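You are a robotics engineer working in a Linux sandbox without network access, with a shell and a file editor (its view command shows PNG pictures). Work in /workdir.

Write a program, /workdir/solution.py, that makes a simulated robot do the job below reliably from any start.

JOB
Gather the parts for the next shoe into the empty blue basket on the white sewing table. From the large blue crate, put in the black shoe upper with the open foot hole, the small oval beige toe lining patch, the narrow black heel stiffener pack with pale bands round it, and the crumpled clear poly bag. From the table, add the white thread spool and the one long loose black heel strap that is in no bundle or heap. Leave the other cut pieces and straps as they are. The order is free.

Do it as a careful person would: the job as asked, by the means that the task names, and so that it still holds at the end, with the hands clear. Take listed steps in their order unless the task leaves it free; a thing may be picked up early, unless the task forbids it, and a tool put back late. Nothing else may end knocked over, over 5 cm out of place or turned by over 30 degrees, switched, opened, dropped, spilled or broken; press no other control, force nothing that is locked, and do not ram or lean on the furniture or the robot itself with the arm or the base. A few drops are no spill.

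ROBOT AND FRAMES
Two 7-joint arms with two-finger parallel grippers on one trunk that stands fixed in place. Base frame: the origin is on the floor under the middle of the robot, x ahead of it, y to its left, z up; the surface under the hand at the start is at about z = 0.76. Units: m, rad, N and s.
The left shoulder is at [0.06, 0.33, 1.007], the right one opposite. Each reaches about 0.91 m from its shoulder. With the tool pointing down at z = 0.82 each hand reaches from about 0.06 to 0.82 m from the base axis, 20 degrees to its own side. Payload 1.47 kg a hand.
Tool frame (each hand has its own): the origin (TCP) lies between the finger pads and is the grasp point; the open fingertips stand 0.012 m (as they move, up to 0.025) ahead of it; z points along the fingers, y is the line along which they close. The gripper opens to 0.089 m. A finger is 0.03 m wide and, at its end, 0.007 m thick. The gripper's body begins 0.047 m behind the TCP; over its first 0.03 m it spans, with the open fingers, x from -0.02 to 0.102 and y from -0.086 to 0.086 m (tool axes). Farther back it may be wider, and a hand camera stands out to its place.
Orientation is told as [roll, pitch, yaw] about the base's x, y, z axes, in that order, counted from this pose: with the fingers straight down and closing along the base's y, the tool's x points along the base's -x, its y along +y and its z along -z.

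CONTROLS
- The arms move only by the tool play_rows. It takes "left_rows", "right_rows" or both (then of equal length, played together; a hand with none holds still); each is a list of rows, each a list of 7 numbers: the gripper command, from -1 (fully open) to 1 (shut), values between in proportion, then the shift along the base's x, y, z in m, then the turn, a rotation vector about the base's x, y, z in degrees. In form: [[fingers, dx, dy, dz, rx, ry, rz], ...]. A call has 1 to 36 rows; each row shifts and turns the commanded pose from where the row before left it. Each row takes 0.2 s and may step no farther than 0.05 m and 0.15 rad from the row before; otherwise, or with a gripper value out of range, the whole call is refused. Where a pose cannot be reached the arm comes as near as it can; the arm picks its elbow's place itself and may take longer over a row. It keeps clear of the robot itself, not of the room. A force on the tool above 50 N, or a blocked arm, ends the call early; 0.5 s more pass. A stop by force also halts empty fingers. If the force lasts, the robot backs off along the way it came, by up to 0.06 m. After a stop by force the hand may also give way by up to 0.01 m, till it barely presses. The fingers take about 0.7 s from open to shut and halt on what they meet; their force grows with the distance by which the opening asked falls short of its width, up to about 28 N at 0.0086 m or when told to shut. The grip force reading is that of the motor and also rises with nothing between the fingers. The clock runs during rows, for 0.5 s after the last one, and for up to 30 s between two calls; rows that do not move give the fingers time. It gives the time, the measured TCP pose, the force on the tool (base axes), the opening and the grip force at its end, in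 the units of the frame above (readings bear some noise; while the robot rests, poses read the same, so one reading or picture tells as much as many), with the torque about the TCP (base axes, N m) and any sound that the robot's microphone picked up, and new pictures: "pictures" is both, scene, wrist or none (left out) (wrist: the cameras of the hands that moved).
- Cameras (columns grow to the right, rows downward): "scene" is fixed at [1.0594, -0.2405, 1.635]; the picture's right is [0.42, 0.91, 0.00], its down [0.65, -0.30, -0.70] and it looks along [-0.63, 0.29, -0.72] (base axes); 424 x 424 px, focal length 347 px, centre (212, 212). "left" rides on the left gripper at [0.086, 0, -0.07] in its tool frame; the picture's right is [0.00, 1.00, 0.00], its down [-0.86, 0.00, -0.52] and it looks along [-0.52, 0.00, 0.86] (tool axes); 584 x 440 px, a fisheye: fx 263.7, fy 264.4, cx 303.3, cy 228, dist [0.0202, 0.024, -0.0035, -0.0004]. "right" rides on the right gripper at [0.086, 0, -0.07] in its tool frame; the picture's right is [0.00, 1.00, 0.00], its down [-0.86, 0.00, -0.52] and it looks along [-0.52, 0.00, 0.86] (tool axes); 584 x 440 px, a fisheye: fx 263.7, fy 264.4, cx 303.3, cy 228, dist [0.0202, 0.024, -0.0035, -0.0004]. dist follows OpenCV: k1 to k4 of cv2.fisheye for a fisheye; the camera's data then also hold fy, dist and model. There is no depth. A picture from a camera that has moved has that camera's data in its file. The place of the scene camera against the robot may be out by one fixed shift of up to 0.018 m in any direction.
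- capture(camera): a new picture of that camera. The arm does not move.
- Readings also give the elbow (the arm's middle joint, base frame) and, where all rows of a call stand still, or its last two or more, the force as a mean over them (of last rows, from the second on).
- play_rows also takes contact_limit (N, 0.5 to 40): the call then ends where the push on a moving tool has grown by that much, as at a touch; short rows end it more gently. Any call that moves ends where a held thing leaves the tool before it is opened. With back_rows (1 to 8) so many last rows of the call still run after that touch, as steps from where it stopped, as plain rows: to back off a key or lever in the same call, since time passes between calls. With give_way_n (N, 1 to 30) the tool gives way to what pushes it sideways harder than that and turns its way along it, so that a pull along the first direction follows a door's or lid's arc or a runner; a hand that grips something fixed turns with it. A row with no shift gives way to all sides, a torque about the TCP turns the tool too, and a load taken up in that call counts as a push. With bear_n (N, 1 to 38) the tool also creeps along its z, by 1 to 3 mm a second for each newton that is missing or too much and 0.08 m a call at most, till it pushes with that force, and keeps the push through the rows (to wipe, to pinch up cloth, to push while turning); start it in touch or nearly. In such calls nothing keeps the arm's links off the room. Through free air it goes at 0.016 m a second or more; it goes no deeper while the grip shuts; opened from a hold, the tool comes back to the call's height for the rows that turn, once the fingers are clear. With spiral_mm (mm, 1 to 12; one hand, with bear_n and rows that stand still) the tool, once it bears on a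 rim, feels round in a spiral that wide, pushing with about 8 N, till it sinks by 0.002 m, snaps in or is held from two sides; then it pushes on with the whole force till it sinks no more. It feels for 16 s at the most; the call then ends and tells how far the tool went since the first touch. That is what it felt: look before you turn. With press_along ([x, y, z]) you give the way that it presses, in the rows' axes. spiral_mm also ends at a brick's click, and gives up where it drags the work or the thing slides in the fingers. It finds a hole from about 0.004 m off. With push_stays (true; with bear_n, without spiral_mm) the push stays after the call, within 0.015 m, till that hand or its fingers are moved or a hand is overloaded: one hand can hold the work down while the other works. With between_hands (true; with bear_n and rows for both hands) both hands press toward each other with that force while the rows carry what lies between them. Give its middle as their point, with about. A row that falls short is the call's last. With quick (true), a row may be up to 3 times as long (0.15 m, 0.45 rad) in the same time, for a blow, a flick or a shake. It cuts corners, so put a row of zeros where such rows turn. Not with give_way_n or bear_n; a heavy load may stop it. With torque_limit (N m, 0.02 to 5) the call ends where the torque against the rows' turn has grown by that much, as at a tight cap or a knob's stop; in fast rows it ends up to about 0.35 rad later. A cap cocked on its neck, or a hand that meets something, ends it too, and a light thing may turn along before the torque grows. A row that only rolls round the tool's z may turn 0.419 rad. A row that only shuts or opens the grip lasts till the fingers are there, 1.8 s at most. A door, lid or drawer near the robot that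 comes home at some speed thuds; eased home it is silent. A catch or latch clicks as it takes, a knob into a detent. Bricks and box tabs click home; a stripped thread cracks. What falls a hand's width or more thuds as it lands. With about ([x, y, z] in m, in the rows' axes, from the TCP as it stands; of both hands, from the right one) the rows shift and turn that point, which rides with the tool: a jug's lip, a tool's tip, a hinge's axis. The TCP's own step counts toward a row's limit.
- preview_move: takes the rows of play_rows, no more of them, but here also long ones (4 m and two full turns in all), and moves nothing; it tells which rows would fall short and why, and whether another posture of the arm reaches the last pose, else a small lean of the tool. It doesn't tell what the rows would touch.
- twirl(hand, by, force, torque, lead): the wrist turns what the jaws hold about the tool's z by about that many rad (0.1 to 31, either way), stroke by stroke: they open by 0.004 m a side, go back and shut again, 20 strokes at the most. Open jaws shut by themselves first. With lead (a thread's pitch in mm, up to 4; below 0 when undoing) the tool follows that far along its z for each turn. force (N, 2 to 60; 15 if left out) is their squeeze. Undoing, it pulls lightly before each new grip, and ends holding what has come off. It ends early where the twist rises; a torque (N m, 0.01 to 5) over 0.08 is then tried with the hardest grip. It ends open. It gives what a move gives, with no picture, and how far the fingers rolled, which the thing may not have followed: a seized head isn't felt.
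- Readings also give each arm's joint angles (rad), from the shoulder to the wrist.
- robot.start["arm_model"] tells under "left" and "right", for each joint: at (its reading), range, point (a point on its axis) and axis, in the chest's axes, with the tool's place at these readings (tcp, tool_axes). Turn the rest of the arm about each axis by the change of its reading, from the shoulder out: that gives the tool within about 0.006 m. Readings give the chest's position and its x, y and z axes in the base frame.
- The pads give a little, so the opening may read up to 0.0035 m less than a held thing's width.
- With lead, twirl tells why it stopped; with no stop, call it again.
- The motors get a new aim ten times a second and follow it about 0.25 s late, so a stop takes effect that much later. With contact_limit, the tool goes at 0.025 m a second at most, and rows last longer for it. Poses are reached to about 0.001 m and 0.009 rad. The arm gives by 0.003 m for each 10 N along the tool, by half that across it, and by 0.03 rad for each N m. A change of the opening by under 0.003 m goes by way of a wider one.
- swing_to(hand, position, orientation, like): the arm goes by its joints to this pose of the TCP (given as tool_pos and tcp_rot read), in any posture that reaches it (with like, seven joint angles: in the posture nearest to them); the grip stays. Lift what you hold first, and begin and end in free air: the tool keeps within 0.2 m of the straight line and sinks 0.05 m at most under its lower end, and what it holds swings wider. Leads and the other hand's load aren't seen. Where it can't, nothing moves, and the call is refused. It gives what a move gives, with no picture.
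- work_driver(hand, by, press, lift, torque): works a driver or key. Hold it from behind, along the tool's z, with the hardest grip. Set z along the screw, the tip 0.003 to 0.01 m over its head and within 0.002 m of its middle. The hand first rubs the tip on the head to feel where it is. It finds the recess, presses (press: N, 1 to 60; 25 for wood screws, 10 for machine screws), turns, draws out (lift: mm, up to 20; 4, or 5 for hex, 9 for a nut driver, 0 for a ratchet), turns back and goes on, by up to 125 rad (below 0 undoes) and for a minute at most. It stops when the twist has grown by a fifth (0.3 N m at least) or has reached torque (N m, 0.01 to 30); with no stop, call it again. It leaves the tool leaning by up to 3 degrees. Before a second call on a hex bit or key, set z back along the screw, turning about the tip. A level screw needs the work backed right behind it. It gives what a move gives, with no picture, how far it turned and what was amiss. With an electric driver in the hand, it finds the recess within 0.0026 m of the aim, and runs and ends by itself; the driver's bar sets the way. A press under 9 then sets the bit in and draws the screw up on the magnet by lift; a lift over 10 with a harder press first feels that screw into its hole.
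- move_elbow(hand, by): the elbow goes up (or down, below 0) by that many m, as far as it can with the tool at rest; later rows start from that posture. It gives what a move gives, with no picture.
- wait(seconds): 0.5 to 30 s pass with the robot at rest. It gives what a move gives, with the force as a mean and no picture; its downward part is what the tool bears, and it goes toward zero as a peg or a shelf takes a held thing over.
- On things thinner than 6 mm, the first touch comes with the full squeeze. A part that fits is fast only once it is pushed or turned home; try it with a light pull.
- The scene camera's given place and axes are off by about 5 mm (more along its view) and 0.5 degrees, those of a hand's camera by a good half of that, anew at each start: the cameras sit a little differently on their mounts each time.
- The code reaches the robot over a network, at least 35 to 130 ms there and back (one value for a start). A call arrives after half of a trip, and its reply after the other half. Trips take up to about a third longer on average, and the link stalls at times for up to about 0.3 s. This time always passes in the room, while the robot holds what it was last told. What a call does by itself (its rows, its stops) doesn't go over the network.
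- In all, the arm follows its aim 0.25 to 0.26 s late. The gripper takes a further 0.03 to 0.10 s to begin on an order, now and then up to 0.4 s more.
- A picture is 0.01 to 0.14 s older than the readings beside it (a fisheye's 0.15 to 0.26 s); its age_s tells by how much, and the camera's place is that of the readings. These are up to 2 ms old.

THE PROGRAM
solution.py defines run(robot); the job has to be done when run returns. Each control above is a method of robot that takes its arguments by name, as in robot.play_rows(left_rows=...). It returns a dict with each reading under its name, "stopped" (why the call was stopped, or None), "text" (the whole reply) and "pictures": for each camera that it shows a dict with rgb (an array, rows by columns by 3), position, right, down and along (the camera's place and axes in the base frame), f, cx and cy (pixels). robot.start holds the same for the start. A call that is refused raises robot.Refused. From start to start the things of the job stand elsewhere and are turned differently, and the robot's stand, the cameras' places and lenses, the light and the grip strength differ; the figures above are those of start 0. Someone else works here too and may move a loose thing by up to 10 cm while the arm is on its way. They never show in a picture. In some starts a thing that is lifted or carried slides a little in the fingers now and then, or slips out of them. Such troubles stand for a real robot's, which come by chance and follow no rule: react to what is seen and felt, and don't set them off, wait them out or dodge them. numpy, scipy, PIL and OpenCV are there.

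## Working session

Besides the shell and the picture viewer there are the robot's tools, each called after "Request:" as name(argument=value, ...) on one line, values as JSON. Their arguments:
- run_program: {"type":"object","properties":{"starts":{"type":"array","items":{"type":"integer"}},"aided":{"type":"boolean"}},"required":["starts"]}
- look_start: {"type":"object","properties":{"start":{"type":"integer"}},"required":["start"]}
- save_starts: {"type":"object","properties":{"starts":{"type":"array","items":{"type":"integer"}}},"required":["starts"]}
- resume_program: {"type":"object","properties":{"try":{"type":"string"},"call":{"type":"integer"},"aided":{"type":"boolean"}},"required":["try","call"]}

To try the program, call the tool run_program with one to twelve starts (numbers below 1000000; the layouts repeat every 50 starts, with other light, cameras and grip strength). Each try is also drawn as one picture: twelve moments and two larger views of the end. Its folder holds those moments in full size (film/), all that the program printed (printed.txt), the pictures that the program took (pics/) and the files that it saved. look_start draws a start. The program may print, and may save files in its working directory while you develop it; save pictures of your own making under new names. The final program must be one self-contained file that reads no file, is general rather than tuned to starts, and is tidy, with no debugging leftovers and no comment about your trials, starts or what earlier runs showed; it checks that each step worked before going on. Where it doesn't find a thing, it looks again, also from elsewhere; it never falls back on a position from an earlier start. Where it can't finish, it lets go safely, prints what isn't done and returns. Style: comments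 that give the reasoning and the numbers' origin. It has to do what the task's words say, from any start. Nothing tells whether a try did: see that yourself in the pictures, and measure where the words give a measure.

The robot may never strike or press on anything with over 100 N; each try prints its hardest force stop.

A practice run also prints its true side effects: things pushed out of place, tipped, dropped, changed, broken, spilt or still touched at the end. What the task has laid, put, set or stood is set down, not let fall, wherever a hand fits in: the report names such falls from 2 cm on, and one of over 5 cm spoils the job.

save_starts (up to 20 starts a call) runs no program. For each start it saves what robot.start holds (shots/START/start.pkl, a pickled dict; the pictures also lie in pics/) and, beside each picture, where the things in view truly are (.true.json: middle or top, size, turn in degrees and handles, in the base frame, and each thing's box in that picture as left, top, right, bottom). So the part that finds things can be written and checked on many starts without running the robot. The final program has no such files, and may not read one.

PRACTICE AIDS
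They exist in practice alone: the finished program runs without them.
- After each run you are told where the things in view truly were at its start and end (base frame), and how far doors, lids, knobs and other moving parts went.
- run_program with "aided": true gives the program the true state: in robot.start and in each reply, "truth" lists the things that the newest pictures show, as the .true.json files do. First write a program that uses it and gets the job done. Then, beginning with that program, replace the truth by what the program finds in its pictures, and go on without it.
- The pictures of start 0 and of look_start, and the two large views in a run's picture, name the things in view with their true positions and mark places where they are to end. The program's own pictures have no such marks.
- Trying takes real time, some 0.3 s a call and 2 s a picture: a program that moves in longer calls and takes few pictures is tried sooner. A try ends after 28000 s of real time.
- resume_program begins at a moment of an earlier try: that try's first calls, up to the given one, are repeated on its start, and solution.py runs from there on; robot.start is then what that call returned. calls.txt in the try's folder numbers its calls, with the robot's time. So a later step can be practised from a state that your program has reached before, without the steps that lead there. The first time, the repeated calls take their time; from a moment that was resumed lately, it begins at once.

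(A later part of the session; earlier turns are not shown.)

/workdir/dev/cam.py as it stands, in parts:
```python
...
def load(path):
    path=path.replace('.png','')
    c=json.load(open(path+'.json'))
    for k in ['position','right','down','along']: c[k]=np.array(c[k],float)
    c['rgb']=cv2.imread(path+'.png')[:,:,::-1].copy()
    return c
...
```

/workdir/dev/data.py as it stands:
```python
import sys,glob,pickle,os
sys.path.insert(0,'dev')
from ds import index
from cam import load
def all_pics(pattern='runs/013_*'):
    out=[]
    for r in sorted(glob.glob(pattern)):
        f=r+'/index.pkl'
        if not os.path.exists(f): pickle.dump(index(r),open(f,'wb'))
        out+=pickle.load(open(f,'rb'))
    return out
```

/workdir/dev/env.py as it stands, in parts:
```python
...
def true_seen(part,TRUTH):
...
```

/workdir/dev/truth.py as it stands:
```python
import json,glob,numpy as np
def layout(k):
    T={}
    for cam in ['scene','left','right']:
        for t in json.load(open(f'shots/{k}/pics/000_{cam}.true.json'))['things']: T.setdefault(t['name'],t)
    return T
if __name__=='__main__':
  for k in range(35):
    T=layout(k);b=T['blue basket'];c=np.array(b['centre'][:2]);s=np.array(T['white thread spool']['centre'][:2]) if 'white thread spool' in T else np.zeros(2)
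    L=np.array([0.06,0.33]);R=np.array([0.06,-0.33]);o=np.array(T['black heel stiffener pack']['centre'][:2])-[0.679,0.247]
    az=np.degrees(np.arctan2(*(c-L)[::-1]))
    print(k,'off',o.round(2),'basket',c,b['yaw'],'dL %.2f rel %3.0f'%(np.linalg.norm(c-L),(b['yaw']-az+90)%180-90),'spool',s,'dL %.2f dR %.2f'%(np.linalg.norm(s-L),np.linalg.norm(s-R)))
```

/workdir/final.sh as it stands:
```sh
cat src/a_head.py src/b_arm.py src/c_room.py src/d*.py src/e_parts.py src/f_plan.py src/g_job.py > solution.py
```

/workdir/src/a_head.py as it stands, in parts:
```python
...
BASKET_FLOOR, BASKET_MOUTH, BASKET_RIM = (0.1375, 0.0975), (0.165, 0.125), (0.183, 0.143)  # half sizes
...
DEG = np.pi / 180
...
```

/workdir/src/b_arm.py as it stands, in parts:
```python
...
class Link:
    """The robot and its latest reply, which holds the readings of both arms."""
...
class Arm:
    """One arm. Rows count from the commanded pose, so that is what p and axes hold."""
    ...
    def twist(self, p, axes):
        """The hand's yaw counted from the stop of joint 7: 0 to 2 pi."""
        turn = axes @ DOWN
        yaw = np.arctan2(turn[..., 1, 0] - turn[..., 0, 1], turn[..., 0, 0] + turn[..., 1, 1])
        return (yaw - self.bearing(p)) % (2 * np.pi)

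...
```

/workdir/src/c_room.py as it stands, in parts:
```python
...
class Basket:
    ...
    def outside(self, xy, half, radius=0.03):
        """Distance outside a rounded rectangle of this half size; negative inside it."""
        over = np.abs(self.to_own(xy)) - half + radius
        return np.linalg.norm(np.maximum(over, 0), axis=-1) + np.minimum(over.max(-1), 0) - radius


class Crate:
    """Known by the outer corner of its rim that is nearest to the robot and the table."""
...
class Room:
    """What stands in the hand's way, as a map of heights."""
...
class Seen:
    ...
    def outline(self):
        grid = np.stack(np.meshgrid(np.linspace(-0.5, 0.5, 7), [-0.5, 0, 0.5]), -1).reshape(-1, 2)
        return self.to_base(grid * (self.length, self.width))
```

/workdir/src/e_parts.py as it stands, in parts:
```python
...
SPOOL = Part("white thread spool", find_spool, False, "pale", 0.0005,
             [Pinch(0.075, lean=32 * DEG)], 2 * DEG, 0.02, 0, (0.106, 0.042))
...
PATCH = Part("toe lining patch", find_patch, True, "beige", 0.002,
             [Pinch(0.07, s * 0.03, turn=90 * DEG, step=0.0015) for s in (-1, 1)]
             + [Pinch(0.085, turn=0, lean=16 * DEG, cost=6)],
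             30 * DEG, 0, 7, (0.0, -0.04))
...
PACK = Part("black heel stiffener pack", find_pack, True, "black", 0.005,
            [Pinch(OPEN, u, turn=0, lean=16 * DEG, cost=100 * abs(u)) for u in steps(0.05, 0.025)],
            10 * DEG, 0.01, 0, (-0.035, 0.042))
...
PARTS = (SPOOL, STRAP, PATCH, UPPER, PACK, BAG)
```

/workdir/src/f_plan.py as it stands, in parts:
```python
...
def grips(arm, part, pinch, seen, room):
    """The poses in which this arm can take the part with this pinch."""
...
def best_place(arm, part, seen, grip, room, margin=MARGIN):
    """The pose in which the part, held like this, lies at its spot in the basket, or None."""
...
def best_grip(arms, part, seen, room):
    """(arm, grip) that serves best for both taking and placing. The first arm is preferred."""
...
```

Request:
run_program(starts=[458,464,479])

```text
start 458: the program ran to its end; ended at 312 s after 152 calls; force stops 0; side effects: none; picture: runs/040_start458/film.png
truly, at the start (base frame, m): shoe upper middle [0.536, 0.553, 0.674]; blue basket middle [0.363, 0.086, 0.813], turned -12.0 degrees; toe lining patch middle [0.648, 0.344, 0.719]; black heel stiffener pack middle [0.679, 0.347, 0.689], turned -90.0 degrees; empty poly bag middle [0.78, 0.43, 0.676]; white thread spool middle [0.693, 0.126, 0.786], turned -3.0 degrees; long loose heel strap middle [0.616, 0.096, 0.761]
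truly, at the end (base frame, m): shoe upper middle [0.362, 0.037, 0.778]; blue basket middle [0.363, 0.086, 0.813], turned -12.0 degrees; toe lining patch middle [0.373, 0.05, 0.771]; black heel stiffener pack middle [0.336, 0.129, 0.795], turned -100.0 degrees; empty poly bag middle [0.303, 0.071, 0.825]; white thread spool middle [0.474, 0.098, 0.79], turned -162.0 degrees; cut quarter piece middle [0.71, 0.59, 0.662]; cut quarter piece middle [0.715, 0.58, 0.66]; cut quarter piece middle [0.675, 0.6, 0.661]; pre-tension knob middle [0.654, -0.327, 1.115], turned to 0.0 degrees (shut -60.0, open 60.0); red basket middle [0.989, 0.474, 0.829], turned -27.0 degrees; cut quarter piece middle [0.69, 0.64, 0.664]; presser lifter middle [0.633, -0.358, 1.034], turned to -0.0 degrees (shut 0.0, open 60.0); thread tension knob middle [0.651, -0.328, 1.062], turned to 0.0 degrees (shut -60.0, open 60.0); cut quarter piece middle [0.71, 0.65, 0.661]; black insole board pack middle [0.626, 0.55, 0.617], turned -90.0 degrees
truly, parts that move: presser lifter turns from 0 (shut) to 60 (open) degrees: -0 at the start, -0 to -0 on the way, -0 at the end; thread tension knob turns from -60 (shut) to 60 (open) degrees: 0 at the start, 0 to 0 on the way, 0 at the end; stitch length dial turns from -60 (shut) to 60 (open) degrees: 0 at the start, 0 to 0 on the way, 0 at the end; green sew key slides from 0 (shut) to 2 (open) mm: -0 at the start, -0 to -0 on the way, -0 at the end; eye guard turns from 0 (shut) to 80 (open) degrees: 0 at the start, 0 to 0 on the way, 0 at the end; pre-tension knob turns from -60 (shut) to 60 (open) degrees: 0 at the start, 0 to 0 on the way, 0 at the end
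All six parts are in the basket.
wall 972

start 464: the program ran to its end; ended at 321 s after 155 calls; force stops 0; side effects: none; picture: runs/040_start464/film.png
truly, at the start (base frame, m): shoe upper middle [0.536, 0.553, 0.674]; blue basket middle [0.416, -0.1, 0.813], turned -104.0 degrees; toe lining patch middle [0.648, 0.344, 0.719]; black heel stiffener pack middle [0.679, 0.347, 0.689], turned -90.0 degrees; empty poly bag middle [0.78, 0.43, 0.676]; white thread spool middle [0.708, 0.14, 0.786], turned -10.0 degrees; long loose heel strap middle [0.616, 0.096, 0.761]; pre-tension knob middle [0.654, -0.327, 1.115], turned to 0.0 degrees (shut -60.0, open 60.0); thread tension knob middle [0.651, -0.328, 1.062], turned to 0.0 degrees (shut -60.0, open 60.0); eye guard middle [0.673, -0.263, 0.988], turned to 0.0 degrees (shut 0.0, open 80.0); presser lifter middle [0.633, -0.358, 1.034], turned to -0.0 degrees (shut 0.0, open 60.0); needle bar middle [0.722, -0.262, 1.016], slid to 0.0 (shut 0.0, open 0.032)
truly, at the end (base frame, m): shoe upper middle [0.466, -0.089, 0.777]; blue basket middle [0.416, -0.1, 0.813], turned -104.0 degrees; toe lining patch middle [0.45, -0.117, 0.769]; black heel stiffener pack middle [0.391, -0.047, 0.795], turned -14.0 degrees; empty poly bag middle [0.481, -0.07, 0.813]; white thread spool middle [0.357, -0.196, 0.79], turned 50.0 degrees; stitch length dial middle [0.66, -0.47, 1.112], turned to 0.0 degrees (shut -60.0, open 60.0); pre-tension knob middle [0.654, -0.327, 1.115], turned to 0.0 degrees (shut -60.0, open 60.0); cut quarter piece middle [0.71, 0.59, 0.662]; cut quarter piece middle [0.715, 0.58, 0.66]; cut quarter piece middle [0.675, 0.6, 0.661]; presser lifter middle [0.633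, -0.358, 1.034], turned to -0.0 degrees (shut 0.0, open 60.0); thread tension knob middle [0.651, -0.328, 1.062], turned to 0.0 degrees (shut -60.0, open 60.0); red basket middle [0.989, 0.474, 0.829], turned -27.0 degrees; cut quarter piece middle [0.69, 0.64, 0.664]; cut quarter piece middle [0.71, 0.65, 0.661]
truly, parts that move: pre-tension knob turns from -60 (shut) to 60 (open) degrees: 0 at the start, 0 to 0 on the way, 0 at the end; thread tension knob turns from -60 (shut) to 60 (open) degrees: 0 at the start, 0 to 0 on the way, 0 at the end; eye guard turns from 0 (shut) to 80 (open) degrees: 0 at the start, 0 to 0 on the way, 0 at the end; presser lifter turns from 0 (shut) to 60 (open) degrees: -0 at the start, -0 to -0 on the way, -0 at the end; needle bar slides from 0 (shut) to 32 (open) mm: 0 at the start, 0 to 0 on the way, 0 at the end; stitch length dial turns from -60 (shut) to 60 (open) degrees: 0 at the start, 0 to 0 on the way, 0 at the end; green sew key slides from 0 (shut) to 2 (open) mm: -0 at the start, -0 to -0 on the way, -0 at the end; counter reset key slides from 0 (shut) to 2 (open) mm: -0 at the start, -0 to -0 on the way, -0 at the end
All six parts are in the basket.
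wall 980

start 479: the program ran to its end; ended at 317 s after 155 calls; force stops 0; side effects: none; picture: runs/040_start479/film.png
truly, at the start (base frame, m): shoe upper middle [0.536, 0.553, 0.674]; blue basket middle [0.421, -0.175, 0.813], turned 180.0 degrees; toe lining patch middle [0.648, 0.344, 0.719]; black heel stiffener pack middle [0.679, 0.347, 0.689], turned -90.0 degrees; empty poly bag middle [0.78, 0.43, 0.676]; white thread spool middle [0.576, 0.107, 0.788], turned 172.0 degrees; long loose heel strap middle [0.616, 0.096, 0.761]
truly, at the end (base frame, m): shoe upper middle [0.429, -0.222, 0.778]; blue basket middle [0.421, -0.175, 0.813], turned 180.0 degrees; toe lining patch middle [0.431, -0.223, 0.772]; black heel stiffener pack middle [0.387, -0.138, 0.795], turned -90.0 degrees; empty poly bag middle [0.371, -0.212, 0.812]; white thread spool middle [0.525, -0.142, 0.79], turned 52.0 degrees; stitch length dial middle [0.66, -0.47, 1.112], turned to 0.0 degrees (shut -60.0, open 60.0); cut quarter piece middle [0.71, 0.59, 0.662]; cut quarter piece middle [0.715, 0.58, 0.66]; cut quarter piece middle [0.675, 0.6, 0.661]; green sew key middle [0.639, -0.551, 1.032], slid to -0.0 (shut 0.0, open 0.002); counter reset key middle [0.639, -0.583, 1.032], slid to -0.0 (shut 0.0, open 0.002); red basket middle [0.989, 0.474, 0.829], turned -27.0 degrees; cut quarter piece middle [0.69, 0.64, 0.664]; pre-tension knob middle [0.654, -0.327, 1.115], turned to 0.0 degrees (shut -60.0, open 60.0); presser lifter middle [0.633, -0.358, 1.034], turned to -0.0 degrees (shut 0.0, open 60.0)
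truly, parts that move: stitch length dial turns from -60 (shut) to 60 (open) degrees: 0 at the start, 0 to 0 on the way, 0 at the end; green sew key slides from 0 (shut) to 2 (open) mm: -0 at the start, -0 to -0 on the way, -0 at the end; counter reset key slides from 0 (shut) to 2 (open) mm: -0 at the start, -0 to -0 on the way, -0 at the end; presser lifter turns from 0 (shut) to 60 (open) degrees: -0 at the start, -0 to -0 on the way, -0 at the end; yellow lamp key slides from 0 (shut) to 2 (open) mm: -0 at the start, -0 to -0 on the way, -0 at the end; speed dial turns from -60 (shut) to 60 (open) degrees: -60 at the start, -60 to -60 on the way, -60 at the end; thread tension knob turns from -60 (shut) to 60 (open) degrees: 0 at the start, 0 to 0 on the way, 0 at the end; winder shaft turns from 0 (shut) to 360 (open) degrees: 0 at the start, 0 to 0 on the way, 0 at the end
All six parts are in the basket.
wall 964
```

```bash
cd /workdir && sh final.sh && python3 -m py_compile solution.py && grep -c "Spy\|DEBUG" solution.py; md5sum solution.py
```

```text
0
00bd292e1340c38e88035054f8eac7c2  solution.py
```

Request:
run_program(starts=[35,36,37,38,39])

```text
start 35: the program ran to its end; ended at 314 s after 152 calls; force stops 0; side effects: none; picture: runs/041_start35/film.png
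truly, at the start (base frame, m): shoe upper middle [0.536, 0.453, 0.674]; blue basket middle [0.398, -0.144, 0.813], turned 115.0 degrees; toe lining patch middle [0.648, 0.244, 0.719]; black heel stiffener pack middle [0.679, 0.247, 0.689], turned -90.0 degrees; empty poly bag middle [0.78, 0.33, 0.676]; white thread spool middle [0.703, 0.043, 0.786], turned 125.0 degrees; long loose heel strap middle [0.616, -0.004, 0.761]
truly, at the end (base frame, m): shoe upper middle [0.431, -0.108, 0.777]; blue basket middle [0.398, -0.144, 0.813], turned 115.0 degrees; toe lining patch middle [0.441, -0.138, 0.769]; black heel stiffener pack middle [0.341, -0.125, 0.795], turned -155.0 degrees; empty poly bag middle [0.405, -0.093, 0.794]; white thread spool middle [0.409, -0.256, 0.79], turned 145.0 degrees; long loose heel strap middle [0.415, -0.072, 0.767]; pre-tension knob middle [0.654, -0.427, 1.115], turned to 0.0 degrees (shut -60.0, open 60.0); presser lifter middle [0.633, -0.458, 1.034], turned to -0.0 degrees (shut 0.0, open 60.0); cut quarter piece middle [0.71, 0.49, 0.662]; cut quarter piece middle [0.715, 0.48, 0.66]; cut quarter piece middle [0.675, 0.5, 0.661]; thread tension knob middle [0.651, -0.428, 1.062], turned to 0.0 degrees (shut -60.0, open 60.0); stitch length dial middle [0.66, -0.57, 1.112], turned to 0.0 degrees (shut -60.0, open 60.0); red basket middle [0.988, 0.374, 0.829], turned -27.0 degrees; cut quarter piece middle [0.69, 0.54, 0.664]
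truly, parts that move: pre-tension knob turns from -60 (shut) to 60 (open) degrees: 0 at the start, 0 to 0 on the way, 0 at the end; presser lifter turns from 0 (shut) to 60 (open) degrees: -0 at the start, -0 to -0 on the way, -0 at the end; thread tension knob turns from -60 (shut) to 60 (open) degrees: 0 at the start, 0 to 0 on the way, 0 at the end; stitch length dial turns from -60 (shut) to 60 (open) degrees: 0 at the start, 0 to 0 on the way, 0 at the end; green sew key slides from 0 (shut) to 2 (open) mm: -0 at the start, -0 to -0 on the way, -0 at the end; counter reset key slides from 0 (shut) to 2 (open) mm: -0 at the start, -0 to -0 on the way, -0 at the end; eye guard turns from 0 (shut) to 80 (open) degrees: 0 at the start, 0 to 0 on the way, 0 at the end; speed dial turns from -60 (shut) to 60 (open) degrees: -60 at the start, -60 to -60 on the way, -60 at the end
All six parts are in the basket.

start 36: the program ran to its end; ended at 333 s after 170 calls; force stops 0; side effects: none; picture: runs/041_start36/film.png
truly, at the start (base frame, m): shoe upper middle [0.536, 0.403, 0.674]; blue basket middle [0.374, -0.256, 0.813], turned -157.0 degrees; toe lining patch middle [0.648, 0.194, 0.719]; black heel stiffener pack middle [0.679, 0.197, 0.689], turned -90.0 degrees; empty poly bag middle [0.78, 0.28, 0.676]; white thread spool middle [0.576, 0.037, 0.786], turned 150.0 degrees; long loose heel strap middle [0.616, -0.054, 0.761]
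truly, at the end (base frame, m): shoe upper middle [0.403, -0.294, 0.777]; blue basket middle [0.374, -0.256, 0.813], turned -157.0 degrees; toe lining patch middle [0.298, -0.245, 0.825]; black heel stiffener pack middle [0.328, -0.232, 0.795], turned -67.0 degrees; empty poly bag middle [0.363, -0.299, 0.809]; white thread spool middle [0.458, -0.183, 0.79], turned 50.0 degrees; long loose heel strap middle [0.386, -0.307, 0.772]; cut quarter piece middle [0.71, 0.44, 0.662]; cut quarter piece middle [0.715, 0.43, 0.66]; cut quarter piece middle [0.675, 0.45, 0.661]; cut quarter piece middle [0.69, 0.49, 0.664]; red basket middle [0.988, 0.324, 0.829], turned -27.0 degrees; cut quarter piece middle [0.71, 0.5, 0.661]; black insole board pack middle [0.626, 0.4, 0.617], turned -90.0 degrees; cut quarter piece middle [0.68, 0.52, 0.66]; sole-shaped cloth blank middle [0.975, 0.339, 0.768]
truly, parts that move: stitch length dial turns from -60 (shut) to 60 (open) degrees: 0 at the start, 0 to 0 on the way, 0 at the end; pre-tension knob turns from -60 (shut) to 60 (open) degrees: 0 at the start, 0 to 0 on the way, 0 at the end; presser lifter turns from 0 (shut) to 60 (open) degrees: -0 at the start, -0 to -0 on the way, -0 at the end; thread tension knob turns from -60 (shut) to 60 (open) degrees: 0 at the start, 0 to 0 on the way, 0 at the end; green sew key slides from 0 (shut) to 2 (open) mm: -0 at the start, -0 to -0 on the way, -0 at the end; counter reset key slides from 0 (shut) to 2 (open) mm: -0 at the start, -0 to -0 on the way, -0 at the end; eye guard turns from 0 (shut) to 80 (open) degrees: 0 at the start, 0 to 0 on the way, 0 at the end; needle bar slides from 0 (shut) to 32 (open) mm: 0 at the start, 0 to 0 on the way, 0 at the end
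toe lining patch: no arm can take it from there to the basket
toe lining patch: no arm can take it from there to the basket
toe lining patch: no arm can take it from there to the basket
toe lining patch: no arm can take it from there to the basket
Not seen in the basket: toe lining patch

start 37: the program ran to its end; ended at 377 s after 193 calls; force stops 0; side effects: none; picture: runs/041_start37/film.png
truly, at the start (base frame, m): shoe upper middle [0.536, 0.453, 0.674]; blue basket middle [0.372, -0.263, 0.813], turned 18.0 degrees; toe lining patch middle [0.648, 0.244, 0.719]; black heel stiffener pack middle [0.679, 0.247, 0.689], turned -90.0 degrees; empty poly bag middle [0.78, 0.33, 0.676]; white thread spool middle [0.533, -0.023, 0.788], turned 69.0 degrees; long loose heel strap middle [0.617, -0.002, 0.761]
truly, at the end (base frame, m): shoe upper middle [0.404, -0.3, 0.777]; blue basket middle [0.372, -0.263, 0.813], turned 18.0 degrees; toe lining patch middle [0.309, -0.315, 0.778]; black heel stiffener pack middle [0.322, -0.241, 0.795], turned -70.0 degrees; empty poly bag middle [0.345, -0.308, 0.804]; white thread spool middle [0.462, -0.203, 0.79], turned -94.0 degrees; long loose heel strap middle [0.375, -0.316, 0.773]; cut quarter piece middle [0.71, 0.49, 0.662]; cut quarter piece middle [0.715, 0.48, 0.66]; cut quarter piece middle [0.675, 0.5, 0.661]; red basket middle [0.989, 0.374, 0.829], turned -27.0 degrees; cut quarter piece middle [0.69, 0.54, 0.664]; cut quarter piece middle [0.71, 0.55, 0.661]; black insole board pack middle [0.626, 0.45, 0.617], turned -90.0 degrees; cut quarter piece middle [0.68, 0.57, 0.66]; sole-shaped cloth blank middle [0.975, 0.389, 0.768]
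truly, parts that move: stitch length dial turns from -60 (shut) to 60 (open) degrees: 0 at the start, 0 to 0 on the way, 0 at the end; green sew key slides from 0 (shut) to 2 (open) mm: -0 at the start, -0 to -0 on the way, -0 at the end; presser lifter turns from 0 (shut) to 60 (open) degrees: -0 at the start, -0 to -0 on the way, -0 at the end; pre-tension knob turns from -60 (shut) to 60 (open) degrees: 0 at the start, 0 to 0 on the way, 0 at the end; counter reset key slides from 0 (shut) to 2 (open) mm: -0 at the start, -0 to -0 on the way, -0 at the end; yellow lamp key slides from 0 (shut) to 2 (open) mm: -0 at the start, -0 to -0 on the way, -0 at the end; thread tension knob turns from -60 (shut) to 60 (open) degrees: 0 at the start, 0 to 0 on the way, 0 at the end; eye guard turns from 0 (shut) to 80 (open) degrees: 0 at the start, 0 to 0 on the way, 0 at the end
toe lining patch: no arm can take it from there to the basket
toe lining patch: no arm can take it from there to the basket
toe lining patch: no arm can take it from there to the basket
toe lining patch: no arm can take it from there to the basket
black heel stiffener pack: stopped in row 19 (left hand): the held thing left the tool; the commanded pose is now the measured one
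Not seen in the basket: toe lining patch

start 38: the program ran to its end; ended at 317 s after 156 calls; force stops 0; side effects: none; picture: runs/041_start38/film.png
truly, at the start (base frame, m): shoe upper middle [0.536, 0.503, 0.674]; blue basket middle [0.371, -0.195, 0.813], turned -19.0 degrees; toe lining patch middle [0.648, 0.294, 0.719]; black heel stiffener pack middle [0.679, 0.297, 0.689], turned -90.0 degrees; empty poly bag middle [0.78, 0.38, 0.676]; white thread spool middle [0.538, 0.088, 0.786], turned -45.0 degrees; long loose heel strap middle [0.616, 0.046, 0.761]; eye guard middle [0.673, -0.313, 0.988], turned to 0.0 degrees (shut 0.0, open 80.0)
truly, at the end (base frame, m): shoe upper middle [0.369, -0.243, 0.777]; blue basket middle [0.371, -0.195, 0.813], turned -19.0 degrees; toe lining patch middle [0.373, -0.259, 0.771]; black heel stiffener pack middle [0.352, -0.15, 0.795], turned -109.0 degrees; empty poly bag middle [0.318, -0.211, 0.8]; white thread spool middle [0.479, -0.196, 0.79], turned -126.0 degrees; cut quarter piece middle [0.71, 0.54, 0.662]; cut quarter piece middle [0.715, 0.53, 0.66]; cut quarter piece middle [0.675, 0.55, 0.661]; stitch length dial middle [0.66, -0.52, 1.112], turned to 0.0 degrees (shut -60.0, open 60.0); red basket middle [0.989, 0.424, 0.829], turned -27.0 degrees; cut quarter piece middle [0.69, 0.59, 0.664]; cut quarter piece middle [0.71, 0.6, 0.661]; black insole board pack middle [0.626, 0.5, 0.617], turned -90.0 degrees; pre-tension knob middle [0.654, -0.377, 1.115], turned to 0.0 degrees (shut -60.0, open 60.0); cut quarter piece middle [0.68, 0.62, 0.66]
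truly, parts that move: eye guard turns from 0 (shut) to 80 (open) degrees: 0 at the start, 0 to 0 on the way, 0 at the end; stitch length dial turns from -60 (shut) to 60 (open) degrees: 0 at the start, 0 to 0 on the way, 0 at the end; pre-tension knob turns from -60 (shut) to 60 (open) degrees: 0 at the start, 0 to 0 on the way, 0 at the end; green sew key slides from 0 (shut) to 2 (open) mm: -0 at the start, -0 to -0 on the way, -0 at the end; presser lifter turns from 0 (shut) to 60 (open) degrees: -0 at the start, -0 to -0 on the way, -0 at the end; counter reset key slides from 0 (shut) to 2 (open) mm: -0 at the start, -0 to -0 on the way, -0 at the end; thread tension knob turns from -60 (shut) to 60 (open) degrees: 0 at the start, 0 to 0 on the way, 0 at the end; speed dial turns from -60 (shut) to 60 (open) degrees: -60 at the start, -60 to -60 on the way, -60 at the end
All six parts are in the basket.

start 39: the program ran to its end; ended at 334 s after 166 calls; force stops 0; side effects: none; picture: runs/041_start39/film.png
truly, at the start (base frame, m): shoe upper middle [0.536, 0.403, 0.674]; blue basket middle [0.342, -0.296, 0.813], turned -79.0 degrees; toe lining patch middle [0.648, 0.194, 0.719]; black heel stiffener pack middle [0.679, 0.197, 0.689], turned -90.0 degrees; empty poly bag middle [0.78, 0.28, 0.676]; white thread spool middle [0.705, -0.014, 0.786], turned 162.0 degrees; long loose heel strap middle [0.616, -0.054, 0.761]
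truly, at the end (base frame, m): shoe upper middle [0.381, -0.265, 0.778]; blue basket middle [0.341, -0.292, 0.813], turned -80.0 degrees; toe lining patch middle [0.39, -0.297, 0.769]; black heel stiffener pack middle [0.295, -0.256, 0.795], turned -175.0 degrees; empty poly bag middle [0.383, -0.274, 0.805]; white thread spool middle [0.325, -0.395, 0.79], turned 123.0 degrees; cut quarter piece middle [0.71, 0.44, 0.662]; cut quarter piece middle [0.715, 0.43, 0.66]; cut quarter piece middle [0.675, 0.45, 0.661]; cut quarter piece middle [0.69, 0.49, 0.664]; red basket middle [0.988, 0.324, 0.829], turned -27.0 degrees; cut quarter piece middle [0.71, 0.5, 0.661]; black insole board pack middle [0.626, 0.4, 0.617], turned -90.0 degrees; cut quarter piece middle [0.68, 0.52, 0.66]; sole-shaped cloth blank middle [0.975, 0.339, 0.768]; cut quarter piece middle [0.7, 0.53, 0.662]
truly, parts that move: eye guard turns from 0 (shut) to 80 (open) degrees: 0 at the start, 0 to 0 on the way, 0 at the end; thread tension knob turns from -60 (shut) to 60 (open) degrees: 0 at the start, 0 to 0 on the way, 0 at the end; presser lifter turns from 0 (shut) to 60 (open) degrees: -0 at the start, -0 to -0 on the way, -0 at the end; pre-tension knob turns from -60 (shut) to 60 (open) degrees: 0 at the start, 0 to 0 on the way, 0 at the end; needle bar slides from 0 (shut) to 32 (open) mm: 0 at the start, 0 to 0 on the way, 0 at the end; presser roller turns from 0 (shut) to 360 (open) degrees: 0 at the start, 0 to 0 on the way, 0 at the end; presser bar slides from 0 (shut) to 13 (open) mm: -0 at the start, -0 to -0 on the way, -0 at the end; feed wheel turns from 0 (shut) to 360 (open) degrees: 0 at the start, 0 to 0 on the way, 0 at the end
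All six parts are in the basket.
```

View /workdir/runs/041_start36/film.png

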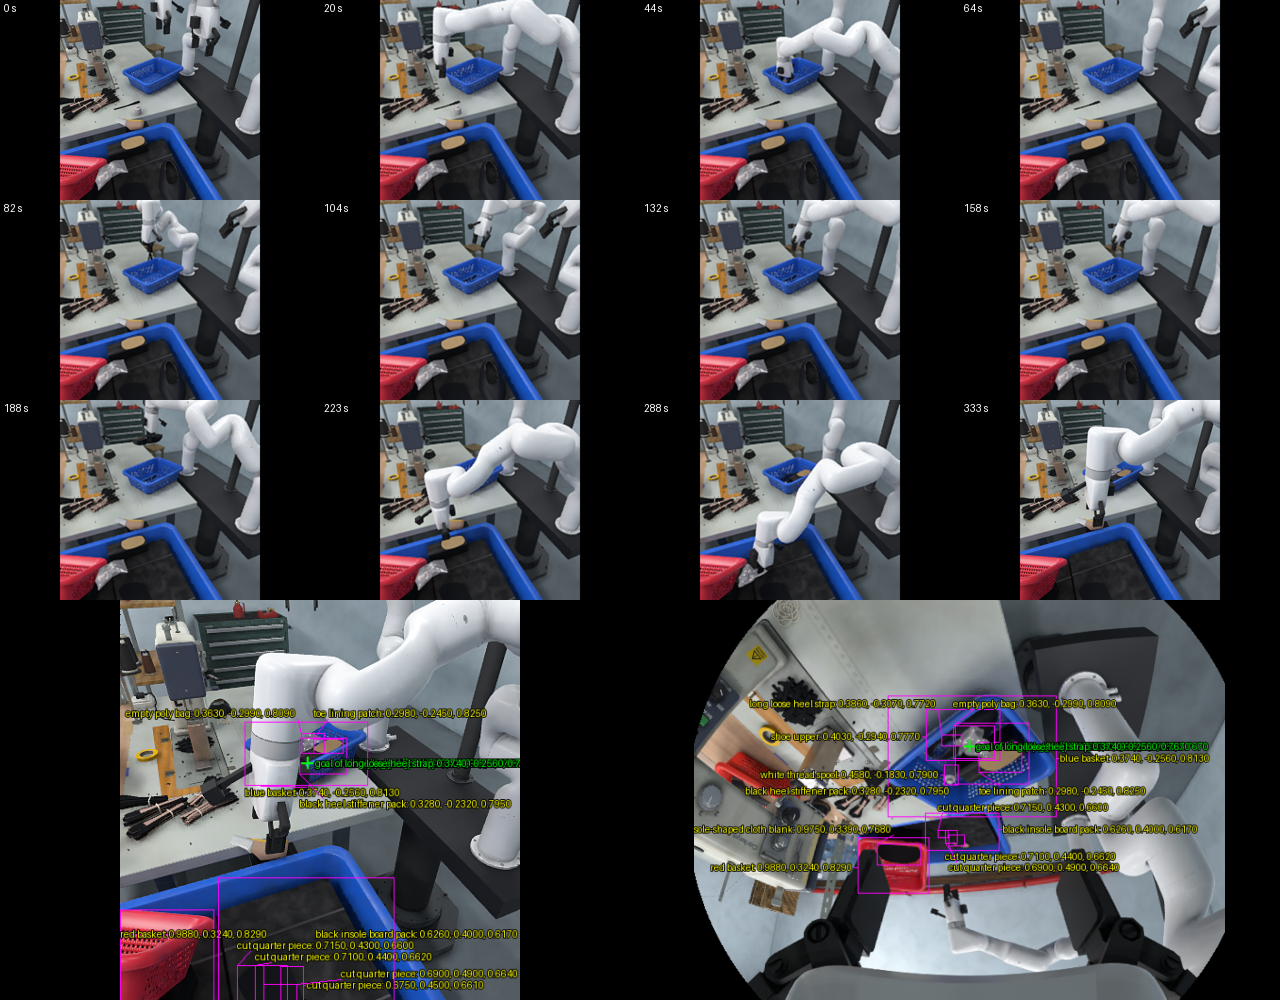

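```bash
cd /workdir; cat dev/env.py; ls dev; ls runs/041_start36 runs/041_start36/pics | head -80; sed -n 1,12p runs/041_start36/calls.txt | cut -c1-200
```

```text
import sys,glob,time,json,pickle
sys.path.insert(0,'dev')
from data import *
import cam
for f in ['a_head','b_arm','c_room']+sorted(x[4:-3] for x in glob.glob('src/d*.py'))+['e_parts','f_plan','g_job']:
    exec(compile(open(f'src/{f}.py').read(),f,'exec'))
CAMS={}
def pic(p,calib=True):
    key=(p.split('/pics')[0],p.split('_')[-1]);d=cam.load(p)
    if key not in CAMS:
        CAMS[key]=c=Camera()
        for q in sorted(glob.glob(key[0]+'/pics/*'+key[1]))[:3]: c.picture(cam.load(q))
    P=CAMS[key].picture(d)
    if not calib: P.position=d['position']
    return P
def wrap(a,per=180): return (a+per/2)%per-per/2
def show(v,g=0.8): return cam.gam(np.nan_to_num(np.stack([v.r,v.g,v.b],-1)).clip(0,255),g)
DEBUG={}
def true_seen(part,TRUTH):
    t=TRUTH[part.name];c=np.array(t['centre'])
    if 'corners' in t:
        P=np.array(t['corners']);(cx,cy),(a,b),ang=cv2.minAreaRect((P[:,:2]*1000).astype(np.float32))
        if a<b: a,b,ang=b,a,ang+90
        base=min((CRATE_FLOOR_Z,0.719,TABLE_Z),key=lambda z:abs(z-P[:,2].min()))
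        if part is PATCH: a,b=113,67
        if part is UPPER:
            m=[(P[0]+P[1])/2,(P[2]+P[3])/2,(P[1]+P[2])/2,(P[0]+P[3])/2]
            d=max((m[0]-m[1],m[2]-m[3]),key=np.linalg.norm)[:2];mid=P.mean(0)[:2]
            if d@(mid-c[:2])<0:d=-d
            return Seen(mid,np.arctan2(d[1],d[0]),0.21,0.095,base,t['top_z'])
        return Seen(c[:2] if part in(UPPER,STRAP) else np.array([cx,cy])/1000,ang*DEG,a/1000,b/1000,base,t['top_z'])
    s=t['size'];return Seen(c[:2],(t['yaw']+90)*DEG,s[1],s[0],*t['foot_top_z'])
class Rm:
    def __init__(s,b,c): s.basket,s.crate=b,c
def with_state(A):
    "adds accumulated truth and room"
    out=[];run=None
    for p,l,t in A:
        r=p.split('/pics')[0]
        if r!=run:
            run=r;T={}
            for q,_,u in A:
                if q.startswith(r+'/'):
                    for k,v in u.items(): T.setdefault(k,v)
            off=np.array(T[PACK.name]['centre'][:2])-[0.679,0.247]
        T={**T,**t};b=T['blue basket']
        out.append((p,l,T,Rm(Basket(b['centre'][:2],b['yaw']*DEG),Crate(off+(0.41,0.168),0.)),set(t)))
    return out
FIND={SPOOL.name:find_spool,STRAP.name:find_strap,PATCH.name:find_patch,UPPER.name:find_upper,PACK.name:find_pack,BAG.name:find_bag}
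after.py
aid0.py
bag_test.py
base.py
blk.py
cam.py
data.py
drop.py
ds.py
env.py
exp1.py
exp2.py
exp3.py
fp.py
hook.py
inject.py
jumps.py
kin.py
lg.sh
ls.py
ls2.py
margins.py
mont.py
plan_test.py
resume.py
room_test.py
side_test.py
slides.py
smoke.py
sp.py
sp2.py
sp3.py
sp4.py
spy.py
st.py
t1.py
t10.py
t11.py
t2.py
t3.py
t4.py
t5.py
t6.py
t7.py
t8.py
t9.py
tb.py
tb2.py
tc.py
tf.py
truth.py
ts.py
runs/041_start36:
calls.txt
film
film.png
pics
printed.txt
solution.py

runs/041_start36/pics:
000_left.json
000_left.png
000_right.json
000_right.png
000_scene.json
000_scene.png
005_left.json
005_left.png
010_left.json
010_left.png
015_left.json
015_left.png
019_left.json
019_left.png
027_right.json
027_right.png
031_right.json
031_right.png
037_left.json
037_left.png
041_left.json
041_left.png
049_right.json
049_right.png
057_left.json
057_left.png
062_left.json
062_left.png
070_right.json
070_right.png
075_left.json
075_left.png
081_left.json
081_left.png
086_left.json
086_left.png
092_left.json
092_left.png
096_left.json
096_left.png
102_left.json
102_left.png
107_left.json
107_left.png
113_left.json
113_left.png
117_left.json
117_left.png
121_left.json
121_left.png
130_right.json
130_right.png
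135_right.json
135_right.png
142_left.json
142_left.png
146_left.json
146_left.png
149_left.json
149_left.png
161_right.json
161_right.png
165_right.json
165_right.png
170_left.json
170_left.png
175_left.json
175_left.png
178_left.json
178_left.png
186_right.json
1 5.0 s swing_to
2 8.5 s swing_to
3 10.0 s swing_to
4 10.8 s play_rows
5 12.4 s swing_to
6 14.6 s swing_to
7 15.4 s play_rows
8 16.2 s play_rows
9 17.9 s swing_to
10 19.8 s swing_to
11 20.6 s play_rows
12 21.4 s play_rows
```

```bash
cd /workdir && cat dev/plan_test.py; cat dev/room_test.py | head -40; cat dev/bag_test.py; ls shots | head -60 | tr '\n' ' '
```

```text
exec(open('dev/env.py').read())
from truth import layout
class Rb: pass
only=sys.argv[1:] 
for k in range(35):
    r=Rb();r.start=pickle.load(open(f'shots/{k}/start.pkl','rb'));T=layout(k)
    off=np.array(T[PACK.name]['centre'][:2])-[0.679,0.247];b=T['blue basket']
    red=np.array([[0.76,0.3],[0.85,0.17],[1.2,0.3],[1.1,0.6],[0.9,0.55]])+off
    room=Room(Basket(b['centre'][:2],b['yaw']*DEG),Crate(off+(0.41,0.168),0.),red);arms=Arm(Link(r),'left'),Arm(Link(r),'right');out=[]
    for part in PARTS:
        if part.name not in T or (only and not any(o in part.name for o in only)): continue
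        s=true_seen(part,T)
        try:
            arm,g=best_grip(arms,part,s,room);p=best_place(arm,part,s,g,room)
            f=lambda P:'%2.0f/%2.0f'%(np.degrees(np.arccos(-P.axes[2,2])),1000*min(0.099,room.hand_clearance(arm,P.p[None],P.axes[None],P.gap)[0]))
            lw=np.array([-1, 1]) * np.sign(room.basket.to_own((0.06, 0.33)))
            out.append('%s %s %s c%.0f %s'%(arm.name[0],f(g),f(p),g.cost+p.cost,(room.basket.to_own(p.p[:2])*lw*1000).round().astype(int)))
        except Setback as e: out.append('FAIL'+' '*14)
    print('%2d'%k,' | '.join(out),end='\n' if k%2 else '   ||  ')


# ======== temporary: how near the left hand may come to the parked right arm
import re
def run(robot):
    job=Job(robot);L,R=job.left,job.watcher;shown=False
    L.swing(np.array([0.36,0.15,1.05]),tool_axes(np.pi*0.8))
    for cam,like in(((0.3,-0.78,1.25),Job.TUCKED),((0.3,-0.62,1.25),Job.TUCKED),((0.2,-0.72,1.25),Job.TUCKED),((0.1,-0.72,1.25),Job.TUCKED),((0.3,-0.7,1.25),(-1.8,0.3,1.0,1.5,0.3,2.0,1.2)),((0.2,-0.72,1.25),(-2.2,0.4,1.0,1.5,0.0,2.0,1.2))):
        try: R.swing(*viewpoint(np.array(cam),np.array([0.33,-0.35,BASKET_RIM_Z])),like)
        except Setback as e: print(cam,'refused',str(e)[:80]);continue
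        out=[]
        for y in(-0.2,-0.28,-0.36):
            for z,yaw in((0.82,88),(0.95,88),(1.0,88),(1.0,170),(1.0,0)):
                p=np.array([0.40,y,z]);rows=L.rows_through([(p,L.leaned(p,tool_axes(yaw*DEG))[0])],0.2)
                while len(rows)>14: rows=[[a[0],*np.add(a[1:4],b[1:4]),*(Rotation.from_rotvec(b[4:],degrees=True)*Rotation.from_rotvec(a[4:],degrees=True)).as_rotvec(degrees=True)] for a,b in zip(rows[::2],rows[1::2]+[[0]*7])]
                n=len(rows);t=robot.preview_move(left_rows=np.array(rows+[[-1,-0.01,0,0,0,0,0]]*22,float).tolist())['text']
                m=re.search(r'row (\d+)[^;]*other arm',t)
                if m and not shown: print(t[:500]);shown=True
                out.append(round(100*(0.40-0.01*(int(m.group(1))-n))) if m else 0)
        print(cam,np.round(R.reading('joint angles'),1),np.round(R.reading('elbow'),2),out)
exec(open('dev/env.py').read())
import re
class Rb: pass
for d in sorted(glob.glob('runs/03[89]_*')):
    L=open(d+'/log.txt').read().split('\n');cr=[l for l in L if 'CRATE' in l][0];c=np.array(re.search(r'\[(.*?)\]',cr).group(1).split(),float)
    r=Rb();r.start=pickle.load(open(f'shots/{int(d[14:])%50}/start.pkl','rb'));crate=Crate(c,0.)
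    red=find_red(pic(d+'/pics/'+sorted(f for f in __import__("os").listdir(d+'/pics') if f.endswith('left.png'))[2]),crate)
    bl=[l for l in L if 'BASKET' in l][-1];m=re.search(r'\[(.*?)\] (\S+)',bl);room=Room(Basket(np.array(m.group(1).split(),float),float(m.group(2))*DEG),crate,red)
    out=[]
    for l in [l for l in L if 'FIND empty poly bag (' in l][-2:]:
        v=[float(x) for x in re.findall(r'-?\d+\.?\d*',l.replace('float64',''))];s=Seen(np.array(v[:2]),v[2]*DEG,v[3],v[4],0.659,0.712)
        arm,g=best_grip((Arm(Link(r),'left'),),BAG,s,room)
        tips=np.array([(g.p+g.axes@(0,k*0.035,0.018))[:2] for k in(-1,1)])
        out.append('v %.3f out %.3f lean %2.0f clr %.3f cost %.1f'%((tips-c)[:,1].max(),s.beyond(tips).max(),np.degrees(np.arccos(-g.axes[2,2])),room.hand_clearance(arm,g.p[None],g.axes[None],g.gap)[0],g.cost))
    print(d[14:],' | '.join(out))
0 1 10 11 12 13 14 15 16 17 18 19 2 20 21 22 23 24 25 26 27 28 29 3 30 31 32 33 34 4 5 6 7 8 9 
```

```bash
cd /workdir && cat dev/truth.py | head -30; cat > dev/lay.py <<'E'
exec(open('dev/env.py').read())
from truth import layout
for k in range(35):
    T=layout(k);off=np.array(T[PACK.name]['centre'][:2])-[0.679,0.247];b=T['blue basket'];s=T.get(SPOOL.name)
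    print(k,off.round(2),'basket',np.round(b['centre'][:2],3),'rel',(b['centre'][:2]-off).round(3),round(b['yaw']),'spool rel',s and (s['centre'][:2]-off).round(3))
E
python3 dev/lay.py
```

```text
import json,glob,numpy as np
def layout(k):
    T={}
    for cam in ['scene','left','right']:
        for t in json.load(open(f'shots/{k}/pics/000_{cam}.true.json'))['things']: T.setdefault(t['name'],t)
    return T
if __name__=='__main__':
  for k in range(35):
    T=layout(k);b=T['blue basket'];c=np.array(b['centre'][:2]);s=np.array(T['white thread spool']['centre'][:2]) if 'white thread spool' in T else np.zeros(2)
    L=np.array([0.06,0.33]);R=np.array([0.06,-0.33]);o=np.array(T['black heel stiffener pack']['centre'][:2])-[0.679,0.247]
    az=np.degrees(np.arctan2(*(c-L)[::-1]))
    print(k,'off',o.round(2),'basket',c,b['yaw'],'dL %.2f rel %3.0f'%(np.linalg.norm(c-L),(b['yaw']-az+90)%180-90),'spool',s,'dL %.2f dR %.2f'%(np.linalg.norm(s-L),np.linalg.norm(s-R)))
0 [0. 0.] basket [ 0.405 -0.254] rel [ 0.405 -0.254] -9 spool rel [0.516 0.049]
1 [ 0.05 -0.05] basket [ 0.382 -0.308] rel [ 0.332 -0.258] 88 spool rel [0.593 0.05 ]
2 [ 0.   -0.05] basket [ 0.359 -0.079] rel [ 0.359 -0.029] 7 spool rel [0.698 0.029]
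3 [ 0.05 -0.05] basket [ 0.464 -0.059] rel [ 0.414 -0.009] -3 spool rel [0.716 0.027]
4 [0.05 0.05] basket [ 0.43 -0.05] rel [ 0.38 -0.1 ] -90 spool rel [0.577 0.066]
5 [ 0.05 -0.05] basket [ 0.431 -0.204] rel [ 0.381 -0.154] 2 spool rel [0.585 0.031]
6 [0. 0.] basket [ 0.363 -0.028] rel [ 0.363 -0.028] 80 spool rel [ 0.588 -0.035]
7 [0.   0.05] basket [ 0.41  -0.238] rel [ 0.41  -0.288] -111 spool rel [0.548 0.028]
8 [0.  0.1] basket [0.363 0.086] rel [ 0.363 -0.014] -12 spool rel [0.693 0.026]
9 [ 0.   -0.05] basket [ 0.404 -0.321] rel [ 0.404 -0.271] 177 spool rel [ 0.576 -0.048]
10 [0.   0.05] basket [ 0.457 -0.132] rel [ 0.457 -0.182] 91 spool rel [0.702 0.05 ]
11 [ 0.   -0.05] basket [ 0.375 -0.235] rel [ 0.375 -0.185] -87 spool rel [ 0.581 -0.061]
12 [0.   0.05] basket [ 0.359 -0.067] rel [ 0.359 -0.117] -103 spool rel [0.724 0.043]
13 [0.   0.05] basket [ 0.374 -0.238] rel [ 0.374 -0.288] 177 spool rel [ 0.572 -0.007]
14 [0.  0.1] basket [ 0.416 -0.1  ] rel [ 0.416 -0.2  ] -104 spool rel [0.708 0.04 ]
15 [ 0.   -0.05] basket [ 0.382 -0.377] rel [ 0.382 -0.327] 74 spool rel [ 0.579 -0.002]
16 [0. 0.] basket [ 0.331 -0.112] rel [ 0.331 -0.112] 80 spool rel [ 0.571 -0.013]
17 [0. 0.] basket [ 0.363 -0.247] rel [ 0.363 -0.247] -15 spool rel [0.581 0.034]
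18 [ 0.   -0.05] basket [ 0.363 -0.358] rel [ 0.363 -0.308] 74 spool rel [0.58  0.082]
19 [ 0.   -0.05] basket [ 0.338 -0.067] rel [ 0.338 -0.017] -86 spool rel [0.592 0.035]
20 [0.   0.05] basket [ 0.347 -0.023] rel [ 0.347 -0.073] 92 spool rel [ 0.563 -0.011]
21 [0.05 0.05] basket [ 0.436 -0.234] rel [ 0.386 -0.284] -73 spool rel [0.726 0.089]
22 [0.05 0.05] basket [0.401 0.002] rel [ 0.351 -0.048] -2 spool rel [ 0.578 -0.02 ]
23 [0. 0.] basket [ 0.328 -0.139] rel [ 0.328 -0.139] -97 spool rel [0.576 0.007]
24 [0.   0.05] basket [ 0.39  -0.155] rel [ 0.39  -0.205] -168 spool rel [0.536 0.079]
25 [0. 0.] basket [ 0.37 -0.32] rel [ 0.37 -0.32] 151 spool rel [0.575 0.065]
26 [0. 0.] basket [ 0.353 -0.16 ] rel [ 0.353 -0.16 ] 177 spool rel [0.594 0.039]
27 [ 0.   -0.05] basket [ 0.349 -0.159] rel [ 0.349 -0.109] -92 spool rel [0.705 0.044]
28 [0. 0.] basket [ 0.359 -0.213] rel [ 0.359 -0.213] -176 spool rel [ 0.588 -0.038]
29 [0.  0.1] basket [ 0.421 -0.175] rel [ 0.421 -0.275] 180 spool rel [0.576 0.007]
30 [0. 0.] basket [ 0.335 -0.115] rel [ 0.335 -0.115] -76 spool rel [0.592 0.063]
31 [ 0.   -0.05] basket [ 0.37  -0.276] rel [ 0.37  -0.226] -6 spool rel [0.713 0.07 ]
32 [0.   0.05] basket [ 0.369 -0.148] rel [ 0.369 -0.198] 53 spool rel [0.711 0.061]
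33 [0. 0.] basket [ 0.367 -0.269] rel [ 0.367 -0.269] 123 spool rel [0.563 0.044]
34 [0. 0.] basket [ 0.333 -0.232] rel [ 0.333 -0.232] -97 spool rel [ 0.586 -0.057]
```

```bash
cd /workdir && cat > dev/cover.py <<'E'
"planning coverage over random basket poses: python3 dev/cover.py n seed part..."
exec(open('dev/env.py').read())
from truth import layout
import copy
class Rb: pass
r=Rb();r.start=pickle.load(open('shots/0/start.pkl','rb'));T0=layout(0);arms=Arm(Link(r),'left'),Arm(Link(r),'right')
def setup(off,c,ang):
    red=np.array([[0.76,0.3],[0.85,0.17],[1.2,0.3],[1.1,0.6],[0.9,0.55]])+off
    return Room(Basket(c,ang),Crate(off+(0.41,0.168),0.),red)
def seen_of(part,off):
    s=true_seen(part,T0);s.centre=s.centre+off
    if part is PATCH:
        s.bed=seen_of(PACK,off);s.length,s.width=0.113,0.067
    return s
def one(part,off,c,ang,s=None):
    room=setup(off,c,ang);s=s or seen_of(part,off)
    try:
        arm,g=best_grip(arms,part,s,room);return arm,g,best_place(arm,part,s,g,room),room
    except Setback: return None
if __name__=='__main__':
    n,seed=int(sys.argv[1]),int(sys.argv[2]);only=sys.argv[3:];rng=np.random.default_rng(seed)
    parts=[p for p in PARTS if not only or any(o in p.name for o in only)];fails={p.name:[] for p in parts}
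    for i in range(n):
        off=np.array([rng.choice([0,0,0.05]),rng.choice([-0.05,-0.05,0,0.05,0.1])]);c=off+(rng.uniform(0.32,0.44),rng.uniform(-0.35,0));ang=rng.uniform(0,np.pi)
        room=setup(off,c,ang)
        for part in parts:
            s=seen_of(part,off)
            if not part.in_crate and room.basket.outside(s.outline(),BASKET_FLOOR).min()<0.03: continue
            try: best_grip(arms,part,s,room)
            except Setback: fails[part.name].append((*c.round(3),round(ang/DEG),*off))
    for k,v in fails.items():
        print(k,len(v),'of',n)
        for f in sorted(v,key=lambda f:f[1])[-12:]: print('    ',*f)
E
cat > /tmp/a.py <<'E'
__name__='x';exec(open('dev/cover.py').read())
for off,c,a in(((0,-0.05),(0.374,-0.256),-157),((0,0),(0.372,-0.263),18),((0,0),(0.405,-0.254),-9)):
    off=np.array(off,float);room=setup(off,c,a*DEG);s=seen_of(PATCH,off);print(s.centre,s.angle/DEG,room.basket.layout)
    for pinch in PATCH.pinches:
        for g in grips(arms[0],PATCH,pinch,s,room):
            p=best_place(arms[0],PATCH,s,g,room);p0=best_place(arms[0],PATCH,s,g,room,0.)
            print('  ',pinch.along,round(pinch.turn/DEG),'twist',round(arms[0].twist(g.p,g.axes)/DEG),round(g.cost,1),p and round(p.cost,1),p0 and round(p0.cost,1))
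E
python3 /tmp/a.py; time python3 dev/cover.py 200 0
```

```text
[0.64947815 0.19415996] 1.0809242725372314 [-1. -1.]
   0.03 90 twist 103 1.2 None 4.0
   0.03 90 twist 283 1.2 None 3.0
[0.64947815 0.24415996] 1.0809242725372314 [1. 1.]
   0.03 90 twist 99 0.9 None 3.4
   0.03 90 twist 279 0.9 None 3.0
[0.64947815 0.24415996] 1.0809242725372314 [1. 1.]
   0.03 90 twist 99 0.9 0.4 0.4
   0.03 90 twist 279 0.9 0.1 0.1
white thread spool 9 of 200
     0.438 -0.174 36 0.05 -0.05
     0.406 -0.149 116 0.0 -0.05
     0.427 -0.079 64 0.0 0.05
     0.348 -0.069 166 0.0 0.0
     0.409 -0.021 41 0.05 0.05
     0.452 0.043 136 0.05 0.1
     0.378 0.044 12 0.05 0.1
     0.391 0.048 160 0.05 0.1
     0.335 0.053 11 0.0 0.1
long loose heel strap 0 of 200
toe lining patch 34 of 200
     0.44 -0.083 46 0.05 0.1
     0.347 -0.078 31 0.0 0.0
     0.396 -0.076 29 0.0 0.1
     0.321 -0.075 43 0.0 -0.05
     0.36 -0.07 36 0.0 -0.05
     0.425 -0.07 47 0.0 -0.05
     0.393 -0.069 29 0.05 -0.05
     0.344 -0.025 36 0.0 0.0
     0.409 -0.021 41 0.05 0.05
     0.324 0.005 32 0.0 0.1
     0.358 0.011 48 0.0 0.05
     0.395 0.086 66 0.0 0.1
shoe upper 0 of 200
black heel stiffener pack 0 of 200
empty poly bag 0 of 200
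real	1m9.621s
user	1m9.700s
sys	0m0.088s
```

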